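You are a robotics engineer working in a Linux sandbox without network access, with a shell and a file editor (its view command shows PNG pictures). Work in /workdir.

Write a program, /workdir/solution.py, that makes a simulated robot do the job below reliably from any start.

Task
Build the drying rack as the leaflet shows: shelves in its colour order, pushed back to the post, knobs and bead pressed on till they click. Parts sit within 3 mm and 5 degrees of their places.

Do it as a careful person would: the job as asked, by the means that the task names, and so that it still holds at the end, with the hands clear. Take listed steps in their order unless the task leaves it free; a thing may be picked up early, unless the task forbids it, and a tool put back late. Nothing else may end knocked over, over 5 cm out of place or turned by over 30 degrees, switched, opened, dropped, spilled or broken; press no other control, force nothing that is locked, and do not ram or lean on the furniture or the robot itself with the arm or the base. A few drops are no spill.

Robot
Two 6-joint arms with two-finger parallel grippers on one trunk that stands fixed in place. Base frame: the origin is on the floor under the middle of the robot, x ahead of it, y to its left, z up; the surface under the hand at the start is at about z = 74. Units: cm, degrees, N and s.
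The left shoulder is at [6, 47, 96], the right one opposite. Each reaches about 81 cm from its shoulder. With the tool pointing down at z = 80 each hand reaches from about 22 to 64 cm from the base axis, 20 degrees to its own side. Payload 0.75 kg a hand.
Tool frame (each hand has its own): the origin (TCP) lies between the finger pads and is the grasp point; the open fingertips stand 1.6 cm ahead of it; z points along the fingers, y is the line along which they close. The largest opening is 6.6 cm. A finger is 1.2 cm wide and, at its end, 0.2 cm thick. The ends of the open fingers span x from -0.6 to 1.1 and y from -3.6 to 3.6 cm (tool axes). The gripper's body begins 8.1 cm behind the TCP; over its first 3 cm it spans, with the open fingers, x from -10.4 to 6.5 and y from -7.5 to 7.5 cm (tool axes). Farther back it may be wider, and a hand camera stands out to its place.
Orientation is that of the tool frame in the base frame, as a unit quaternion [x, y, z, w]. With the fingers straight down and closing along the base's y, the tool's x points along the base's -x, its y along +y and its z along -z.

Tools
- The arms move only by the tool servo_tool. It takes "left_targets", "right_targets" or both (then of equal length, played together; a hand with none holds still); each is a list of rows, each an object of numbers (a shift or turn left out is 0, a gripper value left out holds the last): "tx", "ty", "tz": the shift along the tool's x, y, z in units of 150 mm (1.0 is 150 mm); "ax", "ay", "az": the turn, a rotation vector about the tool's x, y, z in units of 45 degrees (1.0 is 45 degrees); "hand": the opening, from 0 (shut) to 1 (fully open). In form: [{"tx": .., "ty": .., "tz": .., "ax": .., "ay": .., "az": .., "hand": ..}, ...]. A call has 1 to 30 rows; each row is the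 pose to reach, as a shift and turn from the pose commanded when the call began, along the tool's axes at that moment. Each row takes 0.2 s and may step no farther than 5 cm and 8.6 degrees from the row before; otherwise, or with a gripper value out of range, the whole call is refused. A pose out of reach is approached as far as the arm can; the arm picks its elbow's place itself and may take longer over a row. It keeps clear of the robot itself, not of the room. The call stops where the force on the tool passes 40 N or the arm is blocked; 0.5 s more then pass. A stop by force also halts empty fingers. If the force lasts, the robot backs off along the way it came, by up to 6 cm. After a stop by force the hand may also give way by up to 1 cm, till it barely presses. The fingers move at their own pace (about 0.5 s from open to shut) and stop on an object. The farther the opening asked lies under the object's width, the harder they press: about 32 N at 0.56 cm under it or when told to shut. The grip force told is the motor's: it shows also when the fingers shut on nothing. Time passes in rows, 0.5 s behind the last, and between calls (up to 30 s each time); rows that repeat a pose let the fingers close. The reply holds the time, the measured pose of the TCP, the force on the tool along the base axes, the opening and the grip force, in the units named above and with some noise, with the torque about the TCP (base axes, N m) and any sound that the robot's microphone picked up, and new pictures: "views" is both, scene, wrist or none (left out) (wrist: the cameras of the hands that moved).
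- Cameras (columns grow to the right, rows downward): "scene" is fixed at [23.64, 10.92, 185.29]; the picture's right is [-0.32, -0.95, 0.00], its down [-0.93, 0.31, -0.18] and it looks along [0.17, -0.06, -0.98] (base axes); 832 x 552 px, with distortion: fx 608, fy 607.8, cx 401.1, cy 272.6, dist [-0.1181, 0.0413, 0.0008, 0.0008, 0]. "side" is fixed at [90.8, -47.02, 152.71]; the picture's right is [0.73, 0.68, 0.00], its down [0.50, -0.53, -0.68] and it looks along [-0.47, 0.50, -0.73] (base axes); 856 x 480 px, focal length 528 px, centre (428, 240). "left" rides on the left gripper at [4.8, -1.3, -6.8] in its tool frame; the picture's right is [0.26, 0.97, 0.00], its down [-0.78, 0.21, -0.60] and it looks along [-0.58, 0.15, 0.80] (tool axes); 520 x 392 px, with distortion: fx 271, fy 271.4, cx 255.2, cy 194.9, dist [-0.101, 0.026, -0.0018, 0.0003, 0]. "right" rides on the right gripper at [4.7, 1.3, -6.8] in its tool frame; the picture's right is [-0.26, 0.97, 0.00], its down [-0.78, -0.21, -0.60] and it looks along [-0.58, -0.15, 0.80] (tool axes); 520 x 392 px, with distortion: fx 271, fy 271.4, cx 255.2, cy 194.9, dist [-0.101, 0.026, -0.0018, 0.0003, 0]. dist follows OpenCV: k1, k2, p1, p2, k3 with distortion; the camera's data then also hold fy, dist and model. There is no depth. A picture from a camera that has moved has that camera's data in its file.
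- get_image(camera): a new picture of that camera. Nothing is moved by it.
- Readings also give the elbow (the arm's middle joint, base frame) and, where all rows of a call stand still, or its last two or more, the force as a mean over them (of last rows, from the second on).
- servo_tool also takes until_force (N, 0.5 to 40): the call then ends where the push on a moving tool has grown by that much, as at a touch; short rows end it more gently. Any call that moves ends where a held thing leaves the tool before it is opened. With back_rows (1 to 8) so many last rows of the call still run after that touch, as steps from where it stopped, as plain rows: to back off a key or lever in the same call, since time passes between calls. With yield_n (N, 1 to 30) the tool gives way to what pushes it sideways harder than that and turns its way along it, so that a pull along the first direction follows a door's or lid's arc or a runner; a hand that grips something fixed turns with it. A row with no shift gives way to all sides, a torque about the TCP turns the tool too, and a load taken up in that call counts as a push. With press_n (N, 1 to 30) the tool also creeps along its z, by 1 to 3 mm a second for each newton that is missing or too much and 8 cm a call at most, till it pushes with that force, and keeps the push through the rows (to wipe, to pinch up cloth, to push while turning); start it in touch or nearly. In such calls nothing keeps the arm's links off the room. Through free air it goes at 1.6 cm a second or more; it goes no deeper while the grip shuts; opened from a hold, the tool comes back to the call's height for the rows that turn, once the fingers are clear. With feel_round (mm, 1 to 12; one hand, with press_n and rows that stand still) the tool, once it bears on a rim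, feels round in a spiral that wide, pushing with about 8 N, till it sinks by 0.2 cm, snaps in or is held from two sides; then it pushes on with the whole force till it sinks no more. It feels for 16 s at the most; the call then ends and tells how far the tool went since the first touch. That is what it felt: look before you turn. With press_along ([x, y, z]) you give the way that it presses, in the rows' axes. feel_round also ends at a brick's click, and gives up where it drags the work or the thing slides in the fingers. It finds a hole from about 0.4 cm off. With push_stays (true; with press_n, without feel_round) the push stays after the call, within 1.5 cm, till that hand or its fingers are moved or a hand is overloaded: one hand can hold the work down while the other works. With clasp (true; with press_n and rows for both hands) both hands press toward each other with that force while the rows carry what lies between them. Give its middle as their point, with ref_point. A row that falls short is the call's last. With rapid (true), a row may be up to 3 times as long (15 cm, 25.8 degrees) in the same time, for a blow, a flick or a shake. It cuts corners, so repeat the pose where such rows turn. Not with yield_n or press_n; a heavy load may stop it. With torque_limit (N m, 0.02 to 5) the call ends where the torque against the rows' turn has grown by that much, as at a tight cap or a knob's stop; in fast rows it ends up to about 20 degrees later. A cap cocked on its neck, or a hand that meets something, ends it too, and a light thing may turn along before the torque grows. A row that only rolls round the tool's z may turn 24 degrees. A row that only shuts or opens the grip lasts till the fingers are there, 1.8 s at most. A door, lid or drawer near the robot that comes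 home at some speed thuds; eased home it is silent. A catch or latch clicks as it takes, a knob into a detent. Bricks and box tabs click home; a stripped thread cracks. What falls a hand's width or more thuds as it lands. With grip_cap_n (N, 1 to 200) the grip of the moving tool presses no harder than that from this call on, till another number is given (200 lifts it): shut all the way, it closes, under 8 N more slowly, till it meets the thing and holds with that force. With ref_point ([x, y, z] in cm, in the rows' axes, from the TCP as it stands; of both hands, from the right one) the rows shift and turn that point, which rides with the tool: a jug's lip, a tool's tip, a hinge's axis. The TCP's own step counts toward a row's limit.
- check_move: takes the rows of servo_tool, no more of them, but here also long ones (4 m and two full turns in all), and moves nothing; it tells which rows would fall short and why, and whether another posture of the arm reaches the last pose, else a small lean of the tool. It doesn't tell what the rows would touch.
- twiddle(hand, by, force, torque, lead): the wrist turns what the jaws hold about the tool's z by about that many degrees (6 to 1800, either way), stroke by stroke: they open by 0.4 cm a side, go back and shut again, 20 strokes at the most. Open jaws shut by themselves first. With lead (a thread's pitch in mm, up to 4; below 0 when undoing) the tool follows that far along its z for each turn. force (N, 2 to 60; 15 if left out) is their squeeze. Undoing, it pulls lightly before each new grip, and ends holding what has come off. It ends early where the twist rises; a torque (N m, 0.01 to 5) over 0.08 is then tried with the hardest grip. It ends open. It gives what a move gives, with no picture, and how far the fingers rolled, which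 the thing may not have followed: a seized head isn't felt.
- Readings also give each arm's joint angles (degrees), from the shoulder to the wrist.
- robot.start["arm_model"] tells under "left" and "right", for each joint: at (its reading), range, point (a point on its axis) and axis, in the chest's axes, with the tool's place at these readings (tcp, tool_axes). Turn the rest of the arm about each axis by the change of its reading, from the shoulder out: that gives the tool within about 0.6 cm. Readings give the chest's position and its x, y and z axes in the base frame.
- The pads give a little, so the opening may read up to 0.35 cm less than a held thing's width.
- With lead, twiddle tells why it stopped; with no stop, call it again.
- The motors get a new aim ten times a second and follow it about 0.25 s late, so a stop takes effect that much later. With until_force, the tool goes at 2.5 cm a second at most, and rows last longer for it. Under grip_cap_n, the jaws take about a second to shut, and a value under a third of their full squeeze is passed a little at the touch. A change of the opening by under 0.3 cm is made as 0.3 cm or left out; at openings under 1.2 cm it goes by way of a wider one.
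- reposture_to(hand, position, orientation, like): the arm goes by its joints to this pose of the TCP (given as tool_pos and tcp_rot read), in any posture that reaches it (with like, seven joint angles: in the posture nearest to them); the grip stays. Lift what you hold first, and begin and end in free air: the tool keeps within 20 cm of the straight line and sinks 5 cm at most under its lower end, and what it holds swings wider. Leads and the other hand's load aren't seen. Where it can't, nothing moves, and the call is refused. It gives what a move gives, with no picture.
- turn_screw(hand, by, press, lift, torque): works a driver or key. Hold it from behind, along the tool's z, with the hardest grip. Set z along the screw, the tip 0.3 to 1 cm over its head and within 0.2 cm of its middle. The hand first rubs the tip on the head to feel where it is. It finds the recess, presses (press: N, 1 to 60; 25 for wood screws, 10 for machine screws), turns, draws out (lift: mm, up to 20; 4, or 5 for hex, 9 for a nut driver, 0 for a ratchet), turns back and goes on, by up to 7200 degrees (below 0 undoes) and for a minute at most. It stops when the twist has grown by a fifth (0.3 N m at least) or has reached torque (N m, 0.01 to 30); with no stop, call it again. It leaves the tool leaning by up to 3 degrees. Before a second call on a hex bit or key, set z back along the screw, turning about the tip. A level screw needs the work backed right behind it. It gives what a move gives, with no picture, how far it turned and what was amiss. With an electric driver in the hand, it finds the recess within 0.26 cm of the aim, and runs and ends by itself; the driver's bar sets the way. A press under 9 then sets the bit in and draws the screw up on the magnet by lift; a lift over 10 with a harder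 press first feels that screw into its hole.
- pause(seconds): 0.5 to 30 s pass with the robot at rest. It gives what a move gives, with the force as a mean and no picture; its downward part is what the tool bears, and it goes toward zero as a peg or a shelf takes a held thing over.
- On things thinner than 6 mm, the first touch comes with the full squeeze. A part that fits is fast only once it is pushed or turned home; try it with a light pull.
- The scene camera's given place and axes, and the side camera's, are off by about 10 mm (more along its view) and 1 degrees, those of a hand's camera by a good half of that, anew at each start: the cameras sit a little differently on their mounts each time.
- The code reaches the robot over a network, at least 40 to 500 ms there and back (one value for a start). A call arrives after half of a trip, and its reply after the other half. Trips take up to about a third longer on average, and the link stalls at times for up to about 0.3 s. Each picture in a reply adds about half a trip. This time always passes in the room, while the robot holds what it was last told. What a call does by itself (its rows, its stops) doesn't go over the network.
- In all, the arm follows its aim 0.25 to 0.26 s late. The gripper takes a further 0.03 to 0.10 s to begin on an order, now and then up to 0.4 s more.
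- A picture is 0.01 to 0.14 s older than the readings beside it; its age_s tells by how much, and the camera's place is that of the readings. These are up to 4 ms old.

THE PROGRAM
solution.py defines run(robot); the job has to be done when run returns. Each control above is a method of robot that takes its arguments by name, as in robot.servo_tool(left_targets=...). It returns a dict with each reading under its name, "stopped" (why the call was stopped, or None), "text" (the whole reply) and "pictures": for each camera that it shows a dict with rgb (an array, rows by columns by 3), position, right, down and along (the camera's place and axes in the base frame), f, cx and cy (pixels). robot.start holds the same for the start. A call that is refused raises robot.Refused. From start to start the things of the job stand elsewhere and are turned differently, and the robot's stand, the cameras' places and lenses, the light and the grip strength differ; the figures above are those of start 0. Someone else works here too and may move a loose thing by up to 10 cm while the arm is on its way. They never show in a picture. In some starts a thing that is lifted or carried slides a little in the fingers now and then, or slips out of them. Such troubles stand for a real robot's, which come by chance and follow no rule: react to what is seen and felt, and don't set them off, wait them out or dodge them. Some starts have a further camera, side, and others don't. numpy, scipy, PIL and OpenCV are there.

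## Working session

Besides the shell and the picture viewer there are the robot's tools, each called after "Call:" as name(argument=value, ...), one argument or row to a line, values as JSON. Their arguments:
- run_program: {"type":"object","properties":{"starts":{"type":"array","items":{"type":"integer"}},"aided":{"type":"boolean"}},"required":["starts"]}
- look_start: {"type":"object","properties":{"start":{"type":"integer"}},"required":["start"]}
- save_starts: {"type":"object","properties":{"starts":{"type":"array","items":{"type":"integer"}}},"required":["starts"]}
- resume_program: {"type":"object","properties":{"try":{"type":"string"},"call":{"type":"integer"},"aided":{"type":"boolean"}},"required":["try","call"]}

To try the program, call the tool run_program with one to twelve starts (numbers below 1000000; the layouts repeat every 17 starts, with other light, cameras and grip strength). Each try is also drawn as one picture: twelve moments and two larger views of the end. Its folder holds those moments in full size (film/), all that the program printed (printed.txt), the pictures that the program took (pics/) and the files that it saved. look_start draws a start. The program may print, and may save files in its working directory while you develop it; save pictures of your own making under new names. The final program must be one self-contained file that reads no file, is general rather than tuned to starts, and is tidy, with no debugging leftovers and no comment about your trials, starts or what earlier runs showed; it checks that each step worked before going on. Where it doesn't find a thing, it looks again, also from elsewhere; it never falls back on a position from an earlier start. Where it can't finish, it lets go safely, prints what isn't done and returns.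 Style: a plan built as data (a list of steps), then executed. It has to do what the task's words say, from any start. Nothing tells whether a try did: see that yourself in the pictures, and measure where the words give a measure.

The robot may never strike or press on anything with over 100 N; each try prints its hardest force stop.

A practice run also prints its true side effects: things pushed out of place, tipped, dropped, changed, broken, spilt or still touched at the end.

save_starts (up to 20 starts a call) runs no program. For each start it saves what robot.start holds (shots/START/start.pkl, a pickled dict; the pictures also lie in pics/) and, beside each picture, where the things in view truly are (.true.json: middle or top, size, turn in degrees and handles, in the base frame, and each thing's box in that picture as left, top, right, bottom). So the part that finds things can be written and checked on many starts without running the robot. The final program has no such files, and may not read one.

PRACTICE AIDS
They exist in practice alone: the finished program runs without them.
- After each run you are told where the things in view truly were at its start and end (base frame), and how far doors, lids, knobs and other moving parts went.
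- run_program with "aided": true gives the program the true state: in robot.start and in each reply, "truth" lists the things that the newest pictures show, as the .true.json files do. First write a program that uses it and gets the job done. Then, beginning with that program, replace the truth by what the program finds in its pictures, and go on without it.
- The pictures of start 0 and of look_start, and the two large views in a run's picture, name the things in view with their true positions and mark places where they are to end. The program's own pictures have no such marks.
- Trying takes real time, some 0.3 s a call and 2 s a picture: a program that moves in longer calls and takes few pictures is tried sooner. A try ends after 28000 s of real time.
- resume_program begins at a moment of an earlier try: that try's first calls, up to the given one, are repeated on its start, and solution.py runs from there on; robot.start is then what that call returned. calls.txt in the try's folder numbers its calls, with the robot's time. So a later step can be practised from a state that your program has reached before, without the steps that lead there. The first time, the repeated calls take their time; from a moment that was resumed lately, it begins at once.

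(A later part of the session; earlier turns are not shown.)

```bash
cd /workdir; sed -n 1,290p src/m_rack.py
```

```text
# ---------------------------------------------------------- building the rack

BRINK = 0.6
STROKE = 1.1 * np.array([1, 1, 0.75, 0.55, 0.35, 0.16, 0])
PECKS = [(0, 0)] * 3 + [(r * math.cos(a), r * math.sin(a)) for r in (0.1, 0.18) for a in np.array([0, 2, 4, 1, 3, 5]) * np.pi / 3]
WIGGLE = [(r * math.cos(a), r * math.sin(a)) for r, a in zip(np.r_[np.linspace(0.08, 0.26, 14), 0.13, 0], np.arange(16) * 0.95)]
NUDGED = {"base": spread((0.03, 0.03, 0.005), (0.03, 0.03, 0.15)), "yoke": spread((0.2, 0.02, 0.02), 0.1),
          "rod": spread((0.1, 0.02, 0.02), 0.1), "shelf": spread((0.03, 0.1, 0.03), (0.5, 0.1, 0.3))}


@dataclass
class Gate:
    """An opening that a part's nose has to find, so far short of the seat, and where it is checked on its way on.

    The opening is made of the edges within reach of a point of the parent.
    """
    short: float
    stops: tuple
    middle: tuple
    reach: tuple


@dataclass
class Seat:
    """Where a part belongs: its pose on its parent, and the way along which its nose goes in.

    The other hand's camera looks at the sights, along the sight way. If the part ends short,
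    it is pushed at its tail. What slides is held up, with its nose down.
    """
    parent: str
    pose: np.ndarray
    way: np.ndarray
    nose: tuple
    tail: tuple
    gates: list
    sights: list
    sight_way: tuple
    standoff: float = 3.0
    slides: bool = False

    def before(self, short):
        """The part's pose on its parent so far short of the seat."""
        T = moved(self.pose, -self.way * short)
        if self.slides and short > 0:
            nose = shift(*self.nose)
            T = moved(T, EZ * min(0.55, short * 0.5)) @ nose @ turn(EX, -min(6.0, short) * DEG) @ inv(nose)
        return T

    def shorts(self):
        first = self.gates[0].short
        return [0, first / 3, first / 1.5, first, first + self.standoff]


def panel_seat(side):
    x = side * SLOT_X
    return Seat("base", shift(x, SLOT_Y, 0), -EZ, (0, 0, -TENON), (0, 0, EAR_TOP),
                [Gate(TENON, (TENON - 0.5, -0.1), (x, SLOT_Y, 0), (0.8, 3.4, 0.1))],
                [(x, -3.8, 0), (x, 2.2, 0), (x, -6.3, 3), (x, 4.7, 3), (x, -6.3, 9), (0, -7.6, 0)], (side * 0.7, 0.7, -0.6))


def shelf_seat(level):
    z = RAILS[level]
    return Seat("base", shift(0, POST_Y - POST[0] - SHELF_HALF, z), EY, (0, SHELF_HALF, 0), (0, TONGUE_END, 0.2),
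                [Gate(11.4, (10.2, 7.5, 4, 1, -0.03), (0, -6.3, z + 1), (7, 1.5, 3))],
                [(x, y, z + 1.6) for y in (-6.6, -10) for x in (-5, 5)], (0, 0.6, -0.8), 1.6, True)


def knob_seat(colour):
    peg = PEG_TOP - SHELF_HIGH
    return Seat(colour + " shelf", shift(0, PEG_Y, SHELF_HIGH + KNOB[1]), -EZ, (0, 0, -KNOB[1]), (0, 0, KNOB[1]),
                [Gate(peg, (peg - 0.45,), (0, PEG_Y, 1), (2, 2, 2))],
                [(0, PEG_Y, PEG_TOP + 0.1), (-1.7, PEG_Y, 1), (1.7, PEG_Y, 1), (-4, -SHELF_HALF, 1), (4, -SHELF_HALF, 1)],
                (0, 0.5, -0.4), 2.2)


ROD_HIGH = EAR_HOLE - PANEL_TOP - PLATE
EARS = np.array([(x, y, EAR_TOP) for y in (-1.7, 1.7) for x in (-SLOT_X, SLOT_X)])
SEATS = {
    "left panel": panel_seat(-1),
    "right panel": panel_seat(1),
    "post": Seat("base", shift(0, POST_Y, -POST_DEPTH), -EZ, (0, 0, 0), (0, 0, POST[1]),
                 [Gate(POST_DEPTH, (POST_DEPTH - 0.45, 0.1), (0, POST_Y, 0), (1, 1, 0.1))],
                 [(0, POST_Y, 0), (0, POST_Y, 3), (0, POST_Y, 7)], (0, 0.7, -0.7)),
    "yoke": Seat("base", shift(0, SLOT_Y, PANEL_TOP + PLATE), -EZ, (0, 0, -PLATE), (0, 0, PLATE),
                 [Gate(EAR_TOP - PANEL_TOP, (4.3, 3.2, 0), (0, SLOT_Y, EAR_TOP), (8, 2, 3.5))],
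                 [*EARS + [0, SLOT_Y, -1.5], *[(x, -3.4, EAR_TOP + 1.2) for x in (-8, 0, 8)]], (0.3, 1, -0.35)),
    "rod": Seat("yoke", frame((-SLOT_X - PLATE, 0, ROD_HIGH), EX, EZ), EX, (0, 0, ROD_LENGTH), (0, 0, -ROD_HEAD),
                [Gate(ROD_LENGTH, (14.1, 13.0, 8.5, 4.2), (-SLOT_X, 0, ROD_HIGH), (1, 2, 2)),
                 Gate(ROD_LENGTH - 2 * SLOT_X, (1.9, 0.8), (SLOT_X, 0, ROD_HIGH), (1, 2, 2))],
                [*[(x, -0.5, ROD_HIGH) for x in (-8.6, -10, -13, 0, 4)], *EARS - EZ * PANEL_TOP, (-8, -2.6, 0), (8, -2.6, 0)],
                (0.3, 0.9, -0.3), 2.5),
    "bead": Seat("rod", shift(z=ROD_LENGTH - ROD_TIP + BEAD[1]), -EZ, (0, 0, -BEAD[1]), (0, 0, BEAD[1]),
                 [Gate(ROD_TIP, (ROD_TIP - 0.45,), (0, 0, ROD_LENGTH), (0.6, 0.6, 1.6))],
                 [(0, 0, ROD_LENGTH + z) for z in (0.3, 1.5, -3)], (0.1, 0.9, -0.3), 2.5),
}
BETWEEN_HANDS = Boxes.of((-5, 5, -12, 12, EAR_TOP + 2, 45))


class Builder(Seeker):
    """The steps of the leaflet."""

    def __init__(self, robot):
        super().__init__(robot)
        self.seats, self.colours, self.clicked, self.engaged = dict(SEATS), (), set(), None

    def take_order(self):
        """Give each shelf the seat that the leaflet shows it in."""
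        self.colours = self.read_leaflet()
        for level, colour in enumerate(self.colours):
            self.seats[colour + " shelf"], self.seats[colour + " knob"] = shelf_seat(level), knob_seat(colour)

    # The base

    def base_room(self, places):
        """How clear the base is of everything else on the table at each (x, y, yaw)."""
        others = [self.boxes(n) for n in self.things() if n != "base"]
        return KINDS["base"].boxes.at([self.base_at(p) for p in places]).room(Boxes.join(others))

    @staticmethod
    def base_at(place):
        return flat(place[0], place[1], TABLE + BASE[2], place[2])

    def in_rack(self, name, short=0.0):
        """The pose that a part is to have on the base."""
        return np.eye(4) if name == "base" else self.in_rack(self.seats[name].parent) @ self.seats[name].before(short)

    def effort(self, base, limit):
        """How hard it is to build the rack on a base at this pose, reckoned up to a limit."""
        total = 0.0
        for name in ("post", "yoke", "right panel", "left panel", "rod", *[colour + " shelf" for colour in self.colours]):
            order = list(self.seats)
            done = ["base"] + order[:order.index(name)]
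            rack = [KINDS[other].boxes.at(base @ self.in_rack(other)) for other in done]
            path = [base @ self.in_rack(name, d) for d in self.seats[name].shorts()[::2]]
            putting = self.options(name, path, more=rack, without=done)
            taking = self.options(name, lifted(self.belief.pose(name)), more=rack, without=done) if putting else {}
            ways = [taking[key][0] + putting[key][0] for key in taking if key in putting]
            if taking and name != "post" and "panel" not in name:
                ways.append(AWKWARD + sum(min(cost for cost, _ in found.values()) for found in (taking, putting)))
            total += min(ways, default=4 * AWKWARD)
            if total > limit:
                break
        return total

    def site(self):
        """Where the rack is best built, with its front toward the robot."""
        places = np.array([(x, y, FACING + a * DEG) for x in np.arange(42, 55, 1.5) for y in np.arange(-18, 18.1, 1.5)
                           for a in range(-32, 33, 8)])
        places = places[self.base_room(places) > 1.0]
        if not len(places):
            raise Trouble("there is no room for the base")
        x, y, yaw = places.T
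        costs = ((x - 44) / 5) ** 2 + ((y - 1) / 8) ** 2 + ((yaw - FACING) / (25 * DEG)) ** 2
        best = (np.inf, None)
        for index in np.argsort(costs)[:150]:
            if costs[index] < best[0]:
                best = min(best, (costs[index] + self.effort(self.base_at(places[index]), best[0] - costs[index]), index))
        trace("note", "site cost %.1f" % best[0])
        return places[best[1]]

    def base_path(self, site):
        """Poses along which the base can slide and turn to the site."""
        T = self.belief.pose("base")
        start = np.r_[T[:2, 3], site[2] + wrap(yaw_of(T) - site[2])]
        middle = np.mean([self.belief.pose(hand + " board")[1, 3] for hand in SIDE])
        nodes = [start, site] + [np.array([x, middle + dy, yaw]) for x in np.arange(39, 55, 3.0)
                                 for dy in (-1.5, 0, 1.5) for yaw in (start[2], site[2])]
        least = min(0.7, self.base_room([start])[0] - 0.1)

        def length(a, b):
            return norm((a - b) * [1, 1, 9]) + 0.5 + max(0, a[0] + b[0] - 88) * abs(a[2] - b[2])

        def between(a, b):
            count = int(norm((a - b) * [1, 1, 14]) / 1.2) + 1
            return [a + (b - a) * (k + 1) / count for k in range(count)]

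        for need in (max(least, 0.7), least, least - 0.5):
            path = shortest_path([[length(a, b) for a in nodes] for b in nodes],
                                 lambda i, j: self.base_room(between(nodes[i], nodes[j])).min() >= need)
            if path:
                return [self.base_at(p) for i, j in zip(path, path[1:]) for p in between(nodes[i], nodes[j])]
        raise Trouble("there is no room to turn the base")

    def square_base(self):
        """Slide the base, by one of its slots, to where the rack is to stand."""
        site = self.site()
        trace("note", "site %s" % site)
        for _ in range(7):
            now = self.belief.pose("base")
            cm, angle = gap(now, self.base_at(site))
            if cm < 0.9 and angle < 4 * DEG:
                return
            path, best = self.base_path(site), None
            for hand in SIDE:
                space = self.space(hand, 3.0, without=["base"], alone=True)
                for grip in KINDS["base"].grips:
                    tools = np.array([now] + path) @ grip.tool
                    postures, good = line_postures(hand, np.stack([backed(tools, HOVER), tools], 1).reshape(-1, 4, 4))
                    good = np.logical_and.accumulate(good & (space.room(postures) > 0))
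                    count = good.sum() // 2 - 1
                    if count > 0:
                        worth = 10 * count / len(path) - grip.cost - 0.3 * strain(postures[good]).max()
                        if best is None or worth > best[0]:
                            best = worth, count, Hold("base", hand, grip, np.eye(4), np.eye(4))
            if best is None:
                raise Trouble("no hand can move the base")
            _, count, hold = best
            trace("note", "drag %s %d/%d cost %.2f" % (hold.hand, count, len(path), hold.grip.cost))
            self.drag(hold, path[:count])
        raise Trouble("the base did not come to its site")

    def drag(self, hold, path):
        """Slide the base along a path. It may twist in the fingers, which are set square to it again to let go."""
        hand = hold.hand
        self.make_way(hand, [T @ hold.grip.tool for T in path[::4] + path[-1:]])
        self.take(hold)
        poses = [moved(T @ inv(self.belief.local["base"]), EZ * 0.1) for T in path]
        self.arms.run(hand, self.arms.readings(hand, poses), free=False)
        self.arms.line(hand, poses[-1], free=False)
        self.belief.loosen("base", self.eyes.in_fingers("base", spread(0.3, 6)))
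        self.belief.attach("base", None)
        self.belief.assume(None, "base", path[-1], FLAT)
        self.eyes.look(hand, "base")
        self.arms.line(hand, self.belief.pose("base") @ hold.grip.tool, 0.4, free=False)
        self.let_go(hold)
        self.belief.loosen("base", spread((0.3, 0.3, 0.1), (1, 1, 3)))
        self.belief.assume(None, "base", path[-1], FLAT)
        self.arms.grip(hand, OPEN)
        if not self.eyes.look(hand, "base"):
            raise Missing("base")

    # Parts that go into a seat

    def seated(self, name, short=0.0):
        """The part's pose in the room when it is so far short of its seat."""
        seat = self.seats[name]
        return self.belief.pose(seat.parent) @ seat.before(short)

    def way(self, name):
        seat = self.seats[name]
        return self.belief.pose(seat.parent)[:3, :3] @ seat.way

    def focus(self, hold, gate):
        """Have the eyes mind the part's nose, and the mouth that it has to find."""
        name, seat = hold.name, self.seats[hold.name]
        back = inv(self.in_rack(seat.parent))
        rack = {other: back @ self.in_rack(other) for other in self.eyes.members("base")}
        self.eyes.mind("mouth", seat.parent, rack, gate.middle, gate.reach, (0.1, 0.1, 0.05))
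        self.eyes.mind("nose", name, {name: np.eye(4)}, apply(inv(hold.put), seat.nose), 3.5, 0.015)

    def nose(self, hold):
        """The part's nose in the tool's frame."""
        return apply(self.belief.pose("nose", hold.hand) @ inv(hold.put), self.seats[hold.name].nose)

    def tool_for(self, hold, short, aside=(0, 0)):
        """The tool's pose when the part is so far short of its seat, and a little beside its way."""
        T = self.belief.pose("mouth") @ self.seats[hold.name].before(short) @ hold.put @ inv(self.belief.pose("nose", hold.hand))
        return moved(T, frame((0, 0, 0), self.way(hold.name), (1, 1, 1))[:3, :2] @ aside)

    def short(self, hold):
        """How far the part's nose is short of its seat."""
        return float(self.way(hold.name) @ self.arms.miss(hold.hand, self.tool_for(hold, 0), self.nose(hold)))

    def fetch(self, name, hands=tuple(SIDE), more=()):
        """Take a part such that it can go into its seat; where one hold will not do, set it down in between."""
        if name not in self.belief.local or (name in self.unexamined and not self.examine(name)):
            self.find(name)
        for _ in range(6):
            hold, spot = self.choose(name, [self.seated(name, d) for d in self.seats[name].shorts()], hands, more)
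            self.take(hold)
            self.lift(hold)
            if spot is None:
                return hold
            self.set_down(hold, spot)
        raise Trouble("the %s cannot be taken as it has to be" % name)

    def bring(self, hold):
        """Carry the part before its seat, and tell which cameras look on."""
        name, hand, seat = hold.name, hold.hand, self.seats[hold.name]
        self.focus(hold, seat.gates[0])
        poses, cameras = [self.tool_for(hold, d) for d in seat.shorts()], [hand]
        parent, opening = self.belief.pose(seat.parent), self.arms.opening[hand]
        sweep = self.sweep(hand, poses + [backed(poses[0], HOVER), moved(poses[-1], EZ * 5)], opening + SPARE)
        loads = KINDS[name].boxes.at([T @ self.belief.local[name] for T in poses])
        way = self.belief.pose("base")[:3, :3] @ seat.sight_way
        if self.watch(OTHER[hand], apply(parent, seat.sights), 19, way, [sweep, loads], [self.sweep(hand, poses[3:4], opening)]):
            cameras.append(OTHER[hand])
        else:
            self.make_way(hand, poses)
        if seat.slides:
```

```bash
cd /workdir; sed -n 290,545p src/m_rack.py; cat dev/x5.py dev/y2.py dev/devrun.py dev/lib.py
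```

```text
        if seat.slides:
            above = moved(poses[-1], EZ * max(0.0, PLATFORM + 3 - self.seated(name)[2, 3]))
            self.travel(hand, moved(above, -self.way(name) * 1.5))
            self.sight(hold, [hand], "base")
            self.arms.line(hand, moved(self.tool_for(hold, seat.shorts()[-1]), EZ * 1.5), 1.5)
        else:
            self.travel(hand, poses[-1])
        self.engaged = hold
        self.sight(hold, cameras, "base", details=["mouth"])
        return cameras

    def marks(self, name, *more):
        """The things that show where a part's seat is; they may have been nudged."""
        marks = list(dict.fromkeys([*more, self.seats[name].parent]))
        for mark in marks:
            self.belief.loosen(mark, NUDGED[mark.split()[-1]])
        return marks

    def sight(self, hold, cameras, *more, details=()):
        """See how the part lies to its seat."""
        name = hold.name
        marks = self.marks(name, *more)
        details = [*details, *["nose"] * bool(KINDS[name].shape.radius > 7 and name != "yoke" and "shelf" not in name)]
        self.belief.loosen(name, self.eyes.in_fingers(name, spread((0.015, 0.005, 0.015), (0.1, 0.3, 0.1))))
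        seen = set().union(*[self.eyes.look(camera, *marks, name, *details) for camera in cameras])
        trace("nose", self, hold)
        if name not in seen:
            raise Trouble("the %s cannot be seen in the fingers" % name)
        if "base" in more and not seen & set(marks):
            raise Missing("base")

    def along(self, hold, shorts, aside=(0, 0), free=False):
        """Take the part through points of its way in."""
        poses, way = [self.tool_for(hold, d, aside) for d in shorts], self.way(hold.name)
        point = self.nose(hold) if abs(way[2]) < 0.5 else None
        path = self.arms.readings(hold.hand, poses, point, None if self.seats[hold.name].slides else way)
        self.arms.run(hold.hand, path, free=free)

    def wiggle(self, hold, aside, turned):
        """Move the nose about where it is held up, pressing lightly."""
        way, nose, short = self.way(hold.name), self.nose(hold), self.short(hold)
        poses = [self.tool_for(hold, short, aside + about(2, turned)[:2, :2] @ step) for step in WIGGLE]
        path = self.arms.readings(hold.hand, poses, nose, way)
        self.arms.run(hold.hand, path + self.arms.strained(hold.hand, path[0], nose, way * 1.6), free=False)

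    def aim(self, hold, gate, aside, cameras):
        """Draw the nose back and bring it to the brink of an opening, until it is seen to stand before it."""
        for _ in range(3):
            back = np.arange(self.short(hold), gate.short + BRINK + STROKE[0], 0.7)[1:]
            self.along(hold, np.r_[back, gate.short + BRINK + STROKE], aside, free=True)
            self.sight(hold, cameras)
            miss = self.arms.miss(hold.hand, self.tool_for(hold, self.short(hold), aside), self.nose(hold))
            if norm(miss) < 0.25 and self.short(hold) > gate.short + 0.1:
                break

    def advance(self, hold, gate, short, aside, cameras):
        """Take the part on along its way in; False if something holds it up."""
        level = abs(self.way(hold.name)[2]) < 0.5
        for attempt, over in enumerate((0, 0.15, 0.4, 0.7)):
            before = self.short(hold)
            inside = before < gate.short - 0.35
            self.along(hold, np.linspace(before, short - over * inside, 6 if before - short < 1.5 else 9)[1:], aside)
            trace("nose", self, hold)
            if self.short(hold) < short + 0.25 or level:
                self.sight(hold, cameras)
            if self.short(hold) < short + 0.25:
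                return True
            if attempt or abs(self.short(hold) - gate.short) < 0.2:
                self.wiggle(hold, aside, 2.4 * attempt)
                trace("note", "wiggled")
                self.sight(hold, cameras)
                if self.short(hold) < short + 0.25:
                    return True
                if self.short(hold) > gate.short - (0.35 if attempt else 0.1):
                    return False
        return self.short(hold) < short + 0.6

    def insert(self, hold, cameras):
        """Take the part in by sight; where its nose meets a rim, it is drawn back and tried a little aside."""
        for number, gate in enumerate(self.seats[hold.name].gates):
            if number:
                self.focus(hold, gate)
                self.sight(hold, cameras, details=["mouth"])
            for aside in np.array(PECKS):
                trace("note", "peck %s %.1f %s mouth %s" % (hold.name, gate.short, aside, self.belief.local["mouth"][:3, 3]))
                self.aim(hold, gate, aside, cameras)
                if all(self.advance(hold, gate, short, aside, cameras) for short in gate.stops):
                    break
            else:
                raise Trouble("the %s does not go in" % hold.name)

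    def leave(self, hold, cameras):
        """Let go of a part in its seat, and see how it sits."""
        name, self.engaged = hold.name, None
        self.belief.local[name] = self.belief.local[name] @ inv(hold.put)
        self.let_go(hold, self.seats[name].parent)
        self.eyes.slack[name] = spread(0.05 + 0.7 * np.abs(self.seats[name].way), 0.7)
        self.inspect(name, cameras)

    def inspect(self, name, cameras):
        """See how a part sits, and tell how far it is short of its seat."""
        seat = self.seats[name]
        marks = self.marks(name)
        self.belief.loosen(name, spread(0.03 + 0.3 * np.abs(seat.way), 0.5))
        for camera in cameras:
            self.eyes.look(camera, *marks, name)
        trace("seat", name, offset(seat.pose, self.belief.local[name]))

    def lack(self, name):
        """How far a part that has been let go is short of its seat."""
        seat = self.seats[name]
        return float(seat.way @ (seat.pose - self.belief.local[name])[:3, 3])

    def push_home(self, name, left=0.0):
        """Push a part on with the fingertips until it is no more than a little short of its seat."""
        seat = self.seats[name]
        for extra in (0, 0.2, 0.5, 0.9):
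            if self.lack(name) < 0.15 + left:
                return
            depth = self.lack(name) - left
            hand, _ = self.touch(name, seat.tail, self.way(name), depth=depth + extra)
            self.draw_back(hand, self.way(name))
            self.belief.local[name] = moved(self.belief.local[name], seat.way * depth)
            self.inspect(name, [hand])
        if self.lack(name) > 0.28:
            raise Trouble("the %s does not go home" % name)

    def placed(self, name):
        return self.belief.parent.get(name) == self.seats[name].parent

    def fit(self, name):
        """Take a part and put it into its seat."""
        if not self.placed(name):
            hold = self.holds.get(name) or self.fetch(name)
            cameras = self.bring(hold)
            self.insert(hold, cameras)
            self.leave(hold, cameras)
        self.push_home(name, 0.1)

    # Parts that click on

    def press(self, name, points, most, course=None):
        """Press a part on harder and harder until there is a click.

        Of the points that ride with the tools, the first presses and goes along the course; a second one holds against it.
        """
        arms, way, first = self.arms, self.way(name), next(iter(points))
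        course = way if course is None else course
        goals = {hand: arms.tool(hand) for hand in points}
        trims = {hand: np.zeros(6) for hand in points}
        aims = {hand: self.belief.joints[hand] for hand in points}
        start, clicks, sunk = goals[first], arms.clicks, 0.0
        for newtons in np.arange(2, most + 1, 2):
            paths = {}
            goals[first] = moved(start, course * sunk / (course @ way))
            for hand, point in points.items():
                trims[hand] += 0.6 * offset(arms.tool(hand), goals[hand])
                aim = arms.readings(hand, [nudge(goals[hand], trims[hand])], point)[0]
                aim = aim + arms.strained(hand, aim, point, way * newtons * (1 if hand == first else -1))
                paths[hand], aims[hand] = list(np.linspace(aims[hand], aim, 4)[1:]), aim
            reply = arms.play(paths, free=False)
            sunk = -way @ arms.miss(first, start, points[first])
            trace("press", self, sunk, newtons, goals)
            if arms.clicks > clicks or sunk > (2.6 if len(points) == 1 else 1.4) or any(
                    norm(reply[hand + "_contact_force"]) > 35 for hand in points):
                break
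        arms.play({hand: list(np.linspace(aims[hand], self.belief.joints[hand], 7)[1:]) for hand in points}, free=False)

    def clicks_home(self, name, action):
        """Do something to a part that is not yet fast, and note whether it has clicked."""
        clicks = self.arms.clicks
        try:
            if name not in self.clicked:
                action()
        finally:
            if self.arms.clicks > clicks:
                self.clicked.add(name)

    def fit_bead(self):
        """Press the bead onto the rod, whose head the left hand holds against it."""
        apart, way = [BETWEEN_HANDS.at(self.belief.pose("base"))], self.way("bead")

        def put_on():
            hold = None if self.placed("bead") else self.holds.get("bead") or self.fetch("bead", ["right"], apart)
            if hold:
                self.aim(hold, self.seats["bead"].gates[0], (0, 0), self.bring(hold))
            depth = self.lack("rod") - 0.15
            points = dict([self.touch("rod", self.seats["rod"].tail, -way, ["left"], apart, depth)])
            self.belief.local["rod"] = moved(self.belief.local["rod"], self.seats["rod"].way * max(depth, 0))
            clicks = self.arms.clicks
            if hold:
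                self.insert(hold, ["right"])
                self.press("bead", {"right": self.nose(hold), **points}, 4)
                self.leave(hold, ["right"])
            if self.arms.clicks == clicks:
                self.press("bead", dict([self.touch("bead", self.seats["bead"].tail, way, ["right"], apart), *points.items()]), 30)
                self.draw_back("right", way)
            self.draw_back("left", -way)
            self.inspect("rod", ["left"])

        self.clicks_home("bead", put_on)
        if "bead" not in self.clicked:
            raise Trouble("the bead has not clicked")
        self.push_home("rod", 0.1)

    def fit_shelf(self, level):
        self.fit(self.colours[level] + " shelf")

    def fit_knob(self, level):
        """Press a knob onto its shelf, which tips forward under it and is pushed back to the post afterwards."""
        name, shelf = self.colours[level] + " knob", self.colours[level] + " shelf"

        def put_on():
            hold = self.holds.get(name) or self.fetch(name)
            cameras = self.bring(hold)
            self.insert(hold, cameras)
            self.press(name, {hold.hand: self.nose(hold)}, 14)
            self.sight(hold, cameras)
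            self.leave(hold, cameras)
            self.inspect(shelf, cameras)

        def press_top():
            way = self.way(name)
            hand, tip = self.touch(name, self.seats[name].tail, way)
            self.press(name, {hand: tip}, 30, way - 0.45 * self.way(shelf))
            self.draw_back(hand, way)
            self.inspect(shelf, [hand])

        if not self.placed(name):
            self.clicks_home(name, put_on)
        self.clicks_home(name, press_top)
        self.push_home(shelf)
        if name not in self.clicked:
            raise Trouble("the %s has not clicked" % name)

    # The finished rack

    def check(self):
        """Look the rack over, and push home what has shifted."""
        sliding = ["rod"] + [colour + " shelf" for colour in self.colours]
        base, cameras = self.belief.pose("base"), []
        for hand, side in SIDE.items():
            sights = [(-side * x, y, z) for x, y, z in ((1.7, -11, 2), (1.7, -11, 12), (7.5, -1, 18), (5, -6, 6))]
            if self.watch(hand, apply(base, sights), 22, base[:3, :3] @ (side, 0.7, -0.5)):
                self.eyes.look(hand, *self.marks("rod", "base"))
                cameras.append(hand)
        if not cameras:
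            raise Trouble("no camera can see the rack")
        for name in sliding:
            self.inspect(name, cameras)
        for name in sliding:
            self.push_home(name, 0.1 * (name == "rod"))
from devrun import *
def run(robot):
    R=begin(robot); steps(Worker(R),PLAN)
from devrun import *
def run(robot):
    b,step=resume(robot); steps(b,PLAN[[short(s) for s in PLAN].index(step):])
"""Development harness: tracing, truth start, checkpoints."""
import lib
from lib import *
import traceback
class Counted:
    def __init__(s,robot,n=0): s.robot=robot; s.n=n; s.start=robot.start; s.Refused=robot.Refused; s.last=robot.start; s.truth={}
    def __getattr__(s,k):
        f=getattr(s.robot,k)
        def g(**kw):
            r=f(**kw); s.n+=1
            if 'time' in r: s.last=r
            extra={a:b for a,b in r.items() if not a.startswith(('left_','right_','chest','time','text','pictures','truth','stopped','taken','stops so','left joints','right joints'))}
            if extra or r['stopped']: log('   !',k,r['stopped'],extra)
            CALLS.append((s.n,k,kw,{a:b for a,b in r.items() if a not in('pictures','text')}))
            return r
        return g
CALLS=[]; G={}
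def log(*a):
    R=G.get('robot'); line=('%4d %6.1f '%(R.n,R.last['time']) if R else '')+' '.join(str(x) for x in a).replace('array','')
    G['file'].write(line+'\n'); G['file'].flush()
U=np.array([1,1,1,57.3,57.3,57.3])
def trace(kind,*a):
    if kind=='see':
        cam,name,view,m,prior,sur=a
        log('  see',cam,name,'sup %.2f n %d far %.0f sur %.0f'%(m.support,len(m.points),norm(m.points.mean(0)),sur),offset(prior,m.pose)*U)
        if G.get('view') is not view: G['view']=view; G['im']=cv2.resize(view.rgb[...,::-1],None,fx=2,fy=2,interpolation=cv2.INTER_CUBIC)
        for u,v in (view.project(m.points)+0.5)*2-0.5: cv2.circle(G['im'],(int(round(u)),int(round(v))),1,(0,255,0) if m.support>=lib.SURE else (255,0,255),-1)
        os.makedirs('ov',exist_ok=True); cv2.imwrite('ov/%03d_%s.jpg'%(G['robot'].n,cam),G['im'])
    elif kind=='nose':
        b,h=a; seat=b.seats[h.name]; P=b.belief.pose('nose','mouth')@inv(h.put); sh=b.short(h); S=seat.before(sh)
        log('  nose %5.2f'%sh,apply(P,seat.nose)-apply(S,seat.nose),offset(S,P)[3:]/DEG,b.arms.reply[h.hand+'_contact_force'],'sd',np.sqrt(np.diag((lambda L:L@b.belief.doubt('nose','mouth')@L.T)(lever(apply(P,seat.nose)-(P@h.put)[:3,3])))[:3]))
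    elif kind=='press':
        b,sunk,N,goals=a
        log('  press',N,'sunk %.2f'%sunk,*[(hand,offset(goals[hand],b.arms.tool(hand))*U,b.arms.reply[hand+'_contact_force']) for hand in goals])
    elif kind=='spot':
        cam,name,sc,T=a; t=G.get('truth',{}).get(name)
        log('  spot',cam,name,sc,'' if T is None else T[:3,3],'' if t is None or T is None else 'err %s %.0f'%(T[:3,3]-t[:3,3],gap(T,t)[1]/DEG))
    elif kind=='hole':
        view,name,T,ratio=a; u,v=view.project(T[:3,3]).astype(int); im=np.pad(view.rgb,((40,40),(40,40),(0,0)))[v:v+80,u:u+80,::-1]
        log('  hole',name,'%.2f slant %.2f'%(ratio,unit(inv(T)[:3,3])[2])); os.makedirs('ov',exist_ok=True); cv2.imwrite('ov/hole_%03d_%03d.png'%(G['robot'].n,ratio*100),im)
    elif kind=='trouble': log('TROUBLE',a[0])
    elif kind=='seat': log('  seat',a[0],a[1]*U)
    else: log(' ',kind,*a)
lib.trace=trace
def start_truth(layout):
    th={}
    for f in glob.glob(f'/workdir/shots/{layout}/pics/*.true.json'):
        for t in json.load(open(f))['things']: th[t['name'],tuple(t['centre'])]=t
    return list(th.values())
def which_layout(start):
    b=[t for t in start['truth'] if t['name']=='rack base'][0]['centre']
    return min(range(17),key=lambda s:norm(np.array([t for t in start_truth(s) if t['name']=='rack base'][0]['centre'])-b))
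def colour_of(layout,t):
    st=pickle.load(open(f'/workdir/shots/{layout}/start.pkl','rb')); best=None
    for cam in('scene','side'):
        p=st['pictures'][cam]; v=View(p)
        for tt in json.load(open(f'/workdir/shots/{layout}/pics/000_{cam}.true.json'))['things']:
            if tt['name']==t['name'] and tt['centre']==t['centre'] and 'box' in tt:
                x0,y0,x1,y1=tt['box']; px=v.rgb[max(y0,0):y1,max(x0,0):x1].reshape(-1,3).astype(float); r,g,b=px.T; s=px.sum(1)+30
                sc={'blue':((b-r)/s>0.2)&(b>g*1.2)&(g>r),'green':((g-r)/s>0.15)&(g>b*1.2),'yellow':((g-b)/s>0.24)&(r>g),'red':((r-g)/s>0.3)}
                for c,m in sc.items():
                    if (c in('blue','yellow'))==(t['centre'][1]>np.mean([u['centre'][1] for u in start_truth(layout) if u['name']=='side panel'])) and len(m) and (best is None or m.mean()>best[0]): best=(m.mean(),c)
    return best[1] if best else '?'
def true_poses(layout):
    out={}; T=start_truth(layout); pans=sorted([t for t in T if t['name']=='side panel'],key=lambda t:-t['centre'][1])
    for t,nm,sg in zip(pans,('left','right'),(1,-1)):
        yaw=(t['yaw']-(0 if sg>0 else 180))*DEG; P=flat(*t['centre'][:2],74.6+TENON,yaw)@shift(-0.4*sg,0,0); out[nm+' panel']=P
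        out[nm+' board']=moved(P@shift(12.5*sg,-10,0),EZ*(74-P[2,3]))
    for t in T:
        n=t['name']; c=np.array(t['centre']); yaw=t.get('yaw',0)*DEG
        if n=='rack base': out['base']=flat(c[0],c[1],76,yaw)
        if n=='stop post': out['post']=flat(c[0],c[1],74.6,0)
        if n=='yoke': out['yoke']=flat(c[0],c[1],76.03,yaw)
        if n=='handle rod': out['rod']=frame(c,out['left board'][:3,0],EZ)@shift(z=-6.42)
        if n=='end bead': out['bead']=frame(c,out['right board'][:3,0],EZ)
        if n=='slatted shelf': out[colour_of(layout,t)+' shelf']=flat(c[0],c[1],c[2]-0.89,yaw)@shift(0,2.28,0)
        if n=='shelf knob': out[colour_of(layout,t)+' knob']=flat(*c,0)@turn(EX,(t['tilt'] if t['tilt']>60 else 0)*DEG)
    for kind in(' shelf',' knob'):
        if '?'+kind in out: out[[c+kind for c in COLOURS if c+kind not in out][0]]=out.pop('?'+kind)
    return out
def init_from_truth(b,layout):
    for n,T in true_poses(layout).items():
        b.belief.put(n,T,spread((0.15,0.15,0.05),(0.3,0.3,1.0)) if 'shelf' not in n and 'knob' not in n else spread(0.2,(3,3,1)))
def save(b,step):
    R=G['robot']; b.arms.robot=b.eyes.robot=None; rep=b.arms.reply; b.arms.reply=None
    pickle.dump(b,open('ck_%03d_%s.pkl'%(R.n,step.replace(' ','_')),'wb')); b.arms.robot=b.eyes.robot=R; b.arms.reply=rep
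def begin(robot,n=0):
    G['file']=open('log.txt','w'); G['robot']=Counted(robot,n); return G['robot']
def load(robot,path):
    n=int(os.path.basename(path)[3:6]); R=begin(robot,n); b=pickle.load(open(path,'rb')); b.arms.robot=b.eyes.robot=R; b.belief.__dict__.setdefault("seen_from",{}); b.eyes.__dict__.setdefault("details",{}); b.eyes.__dict__.setdefault("slack",{}); b.__dict__.setdefault('clicked',set()); b.arms.__dict__.setdefault('clicks',0); b.fixed=[FURNITURE]; b.__dict__.setdefault('clutter',Boxes.of()); b.__dict__.setdefault('decoys',[]); b.__dict__.setdefault('overhead',['scene']); b.arms.read(R.start); return b
def finish():
    pickle.dump(CALLS,open('calls.pkl','wb'))
SHORT={'look over the table':'survey','read the leaflet':'leaflet','set the base straight':'base','press the bead on':'bead','check the rack':'check','take the hands away':'end'}
for i,c in enumerate(COLOURS): SHORT['slide shelf %d in'%(i+1)]=c+' shelf'; SHORT['press knob %d on'%(i+1)]=c+' knob'
def short(step): return SHORT.get(step.text,step.text.replace('fit the ',''))
def steps(b,plan):
    try:
        for step in plan:
            save(b,short(step)); log('STEP',short(step))
            if b.perform(step): log('GIVE UP'); b.give_up(); print('failed',step.text); break
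    except Exception as e:
        log(traceback.format_exc()); print('crashed',step.text,repr(e))
    finish()
def find_ck(start):
    """The newest checkpoint that was saved at the moment this resumed try begins."""
    best=None
    for f in sorted(glob.glob('/workdir/runs/*/ck_*.pkl')):
        d=os.path.dirname(f); n=int(os.path.basename(f)[3:6])
        if not os.path.exists(d+'/log.txt'): continue
        if d not in G: G[d]={int(l[:4]):float(l[5:12]) for l in open(d+'/log.txt') if l[:4].strip().isdigit() and ' STEP ' in l}
        if abs(G[d].get(n,-9)-start['time'])<3.0:
            b=pickle.load(open(f,'rb'))
            e=sum(norm(b.belief.joints[h]-joints_of(start,h)) for h in SIDE)+abs(G[d][n]-start['time'])*0.001
            if best is None or e<=best[0]+1e-9: best=e,f
    return best[1]
def resume(robot):
    f=find_ck(robot.start); b=load(robot,f); log('from',f); b.__class__=Worker
    for k,v in dict(unexamined=set(),lost=set(),failed=[],engaged=None,latest=None).items(): b.__dict__.setdefault(k,v)
    b.seats=dict(SEATS)
    for i,c in enumerate(COLOURS): b.seats[c+' shelf']=shelf_seat(i); b.seats[c+' knob']=knob_seat(c)
    return b,os.path.basename(f)[7:-4].replace('_',' ')
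def guess_layout(start):
    p=np.array(start['pictures']['scene']['position'])
    for f in glob.glob('/workdir/shots/*/start.pkl'):
        if norm(np.array(pickle.load(open(f,'rb'))['pictures']['scene']['position'])-p)<0.05: return int(f.split('/')[-2])%17
import glob,os
_here='/workdir/src'
for _f in ['_head.py']+sorted(os.path.basename(f) for f in glob.glob(_here+'/[a-y]_*.py')):
    exec(compile(open(_here+'/'+_f).read(),_here+'/'+_f,'exec'),globals())
import pickle,json,sys,time
np.set_printoptions(precision=2,suppress=True,linewidth=200)
```

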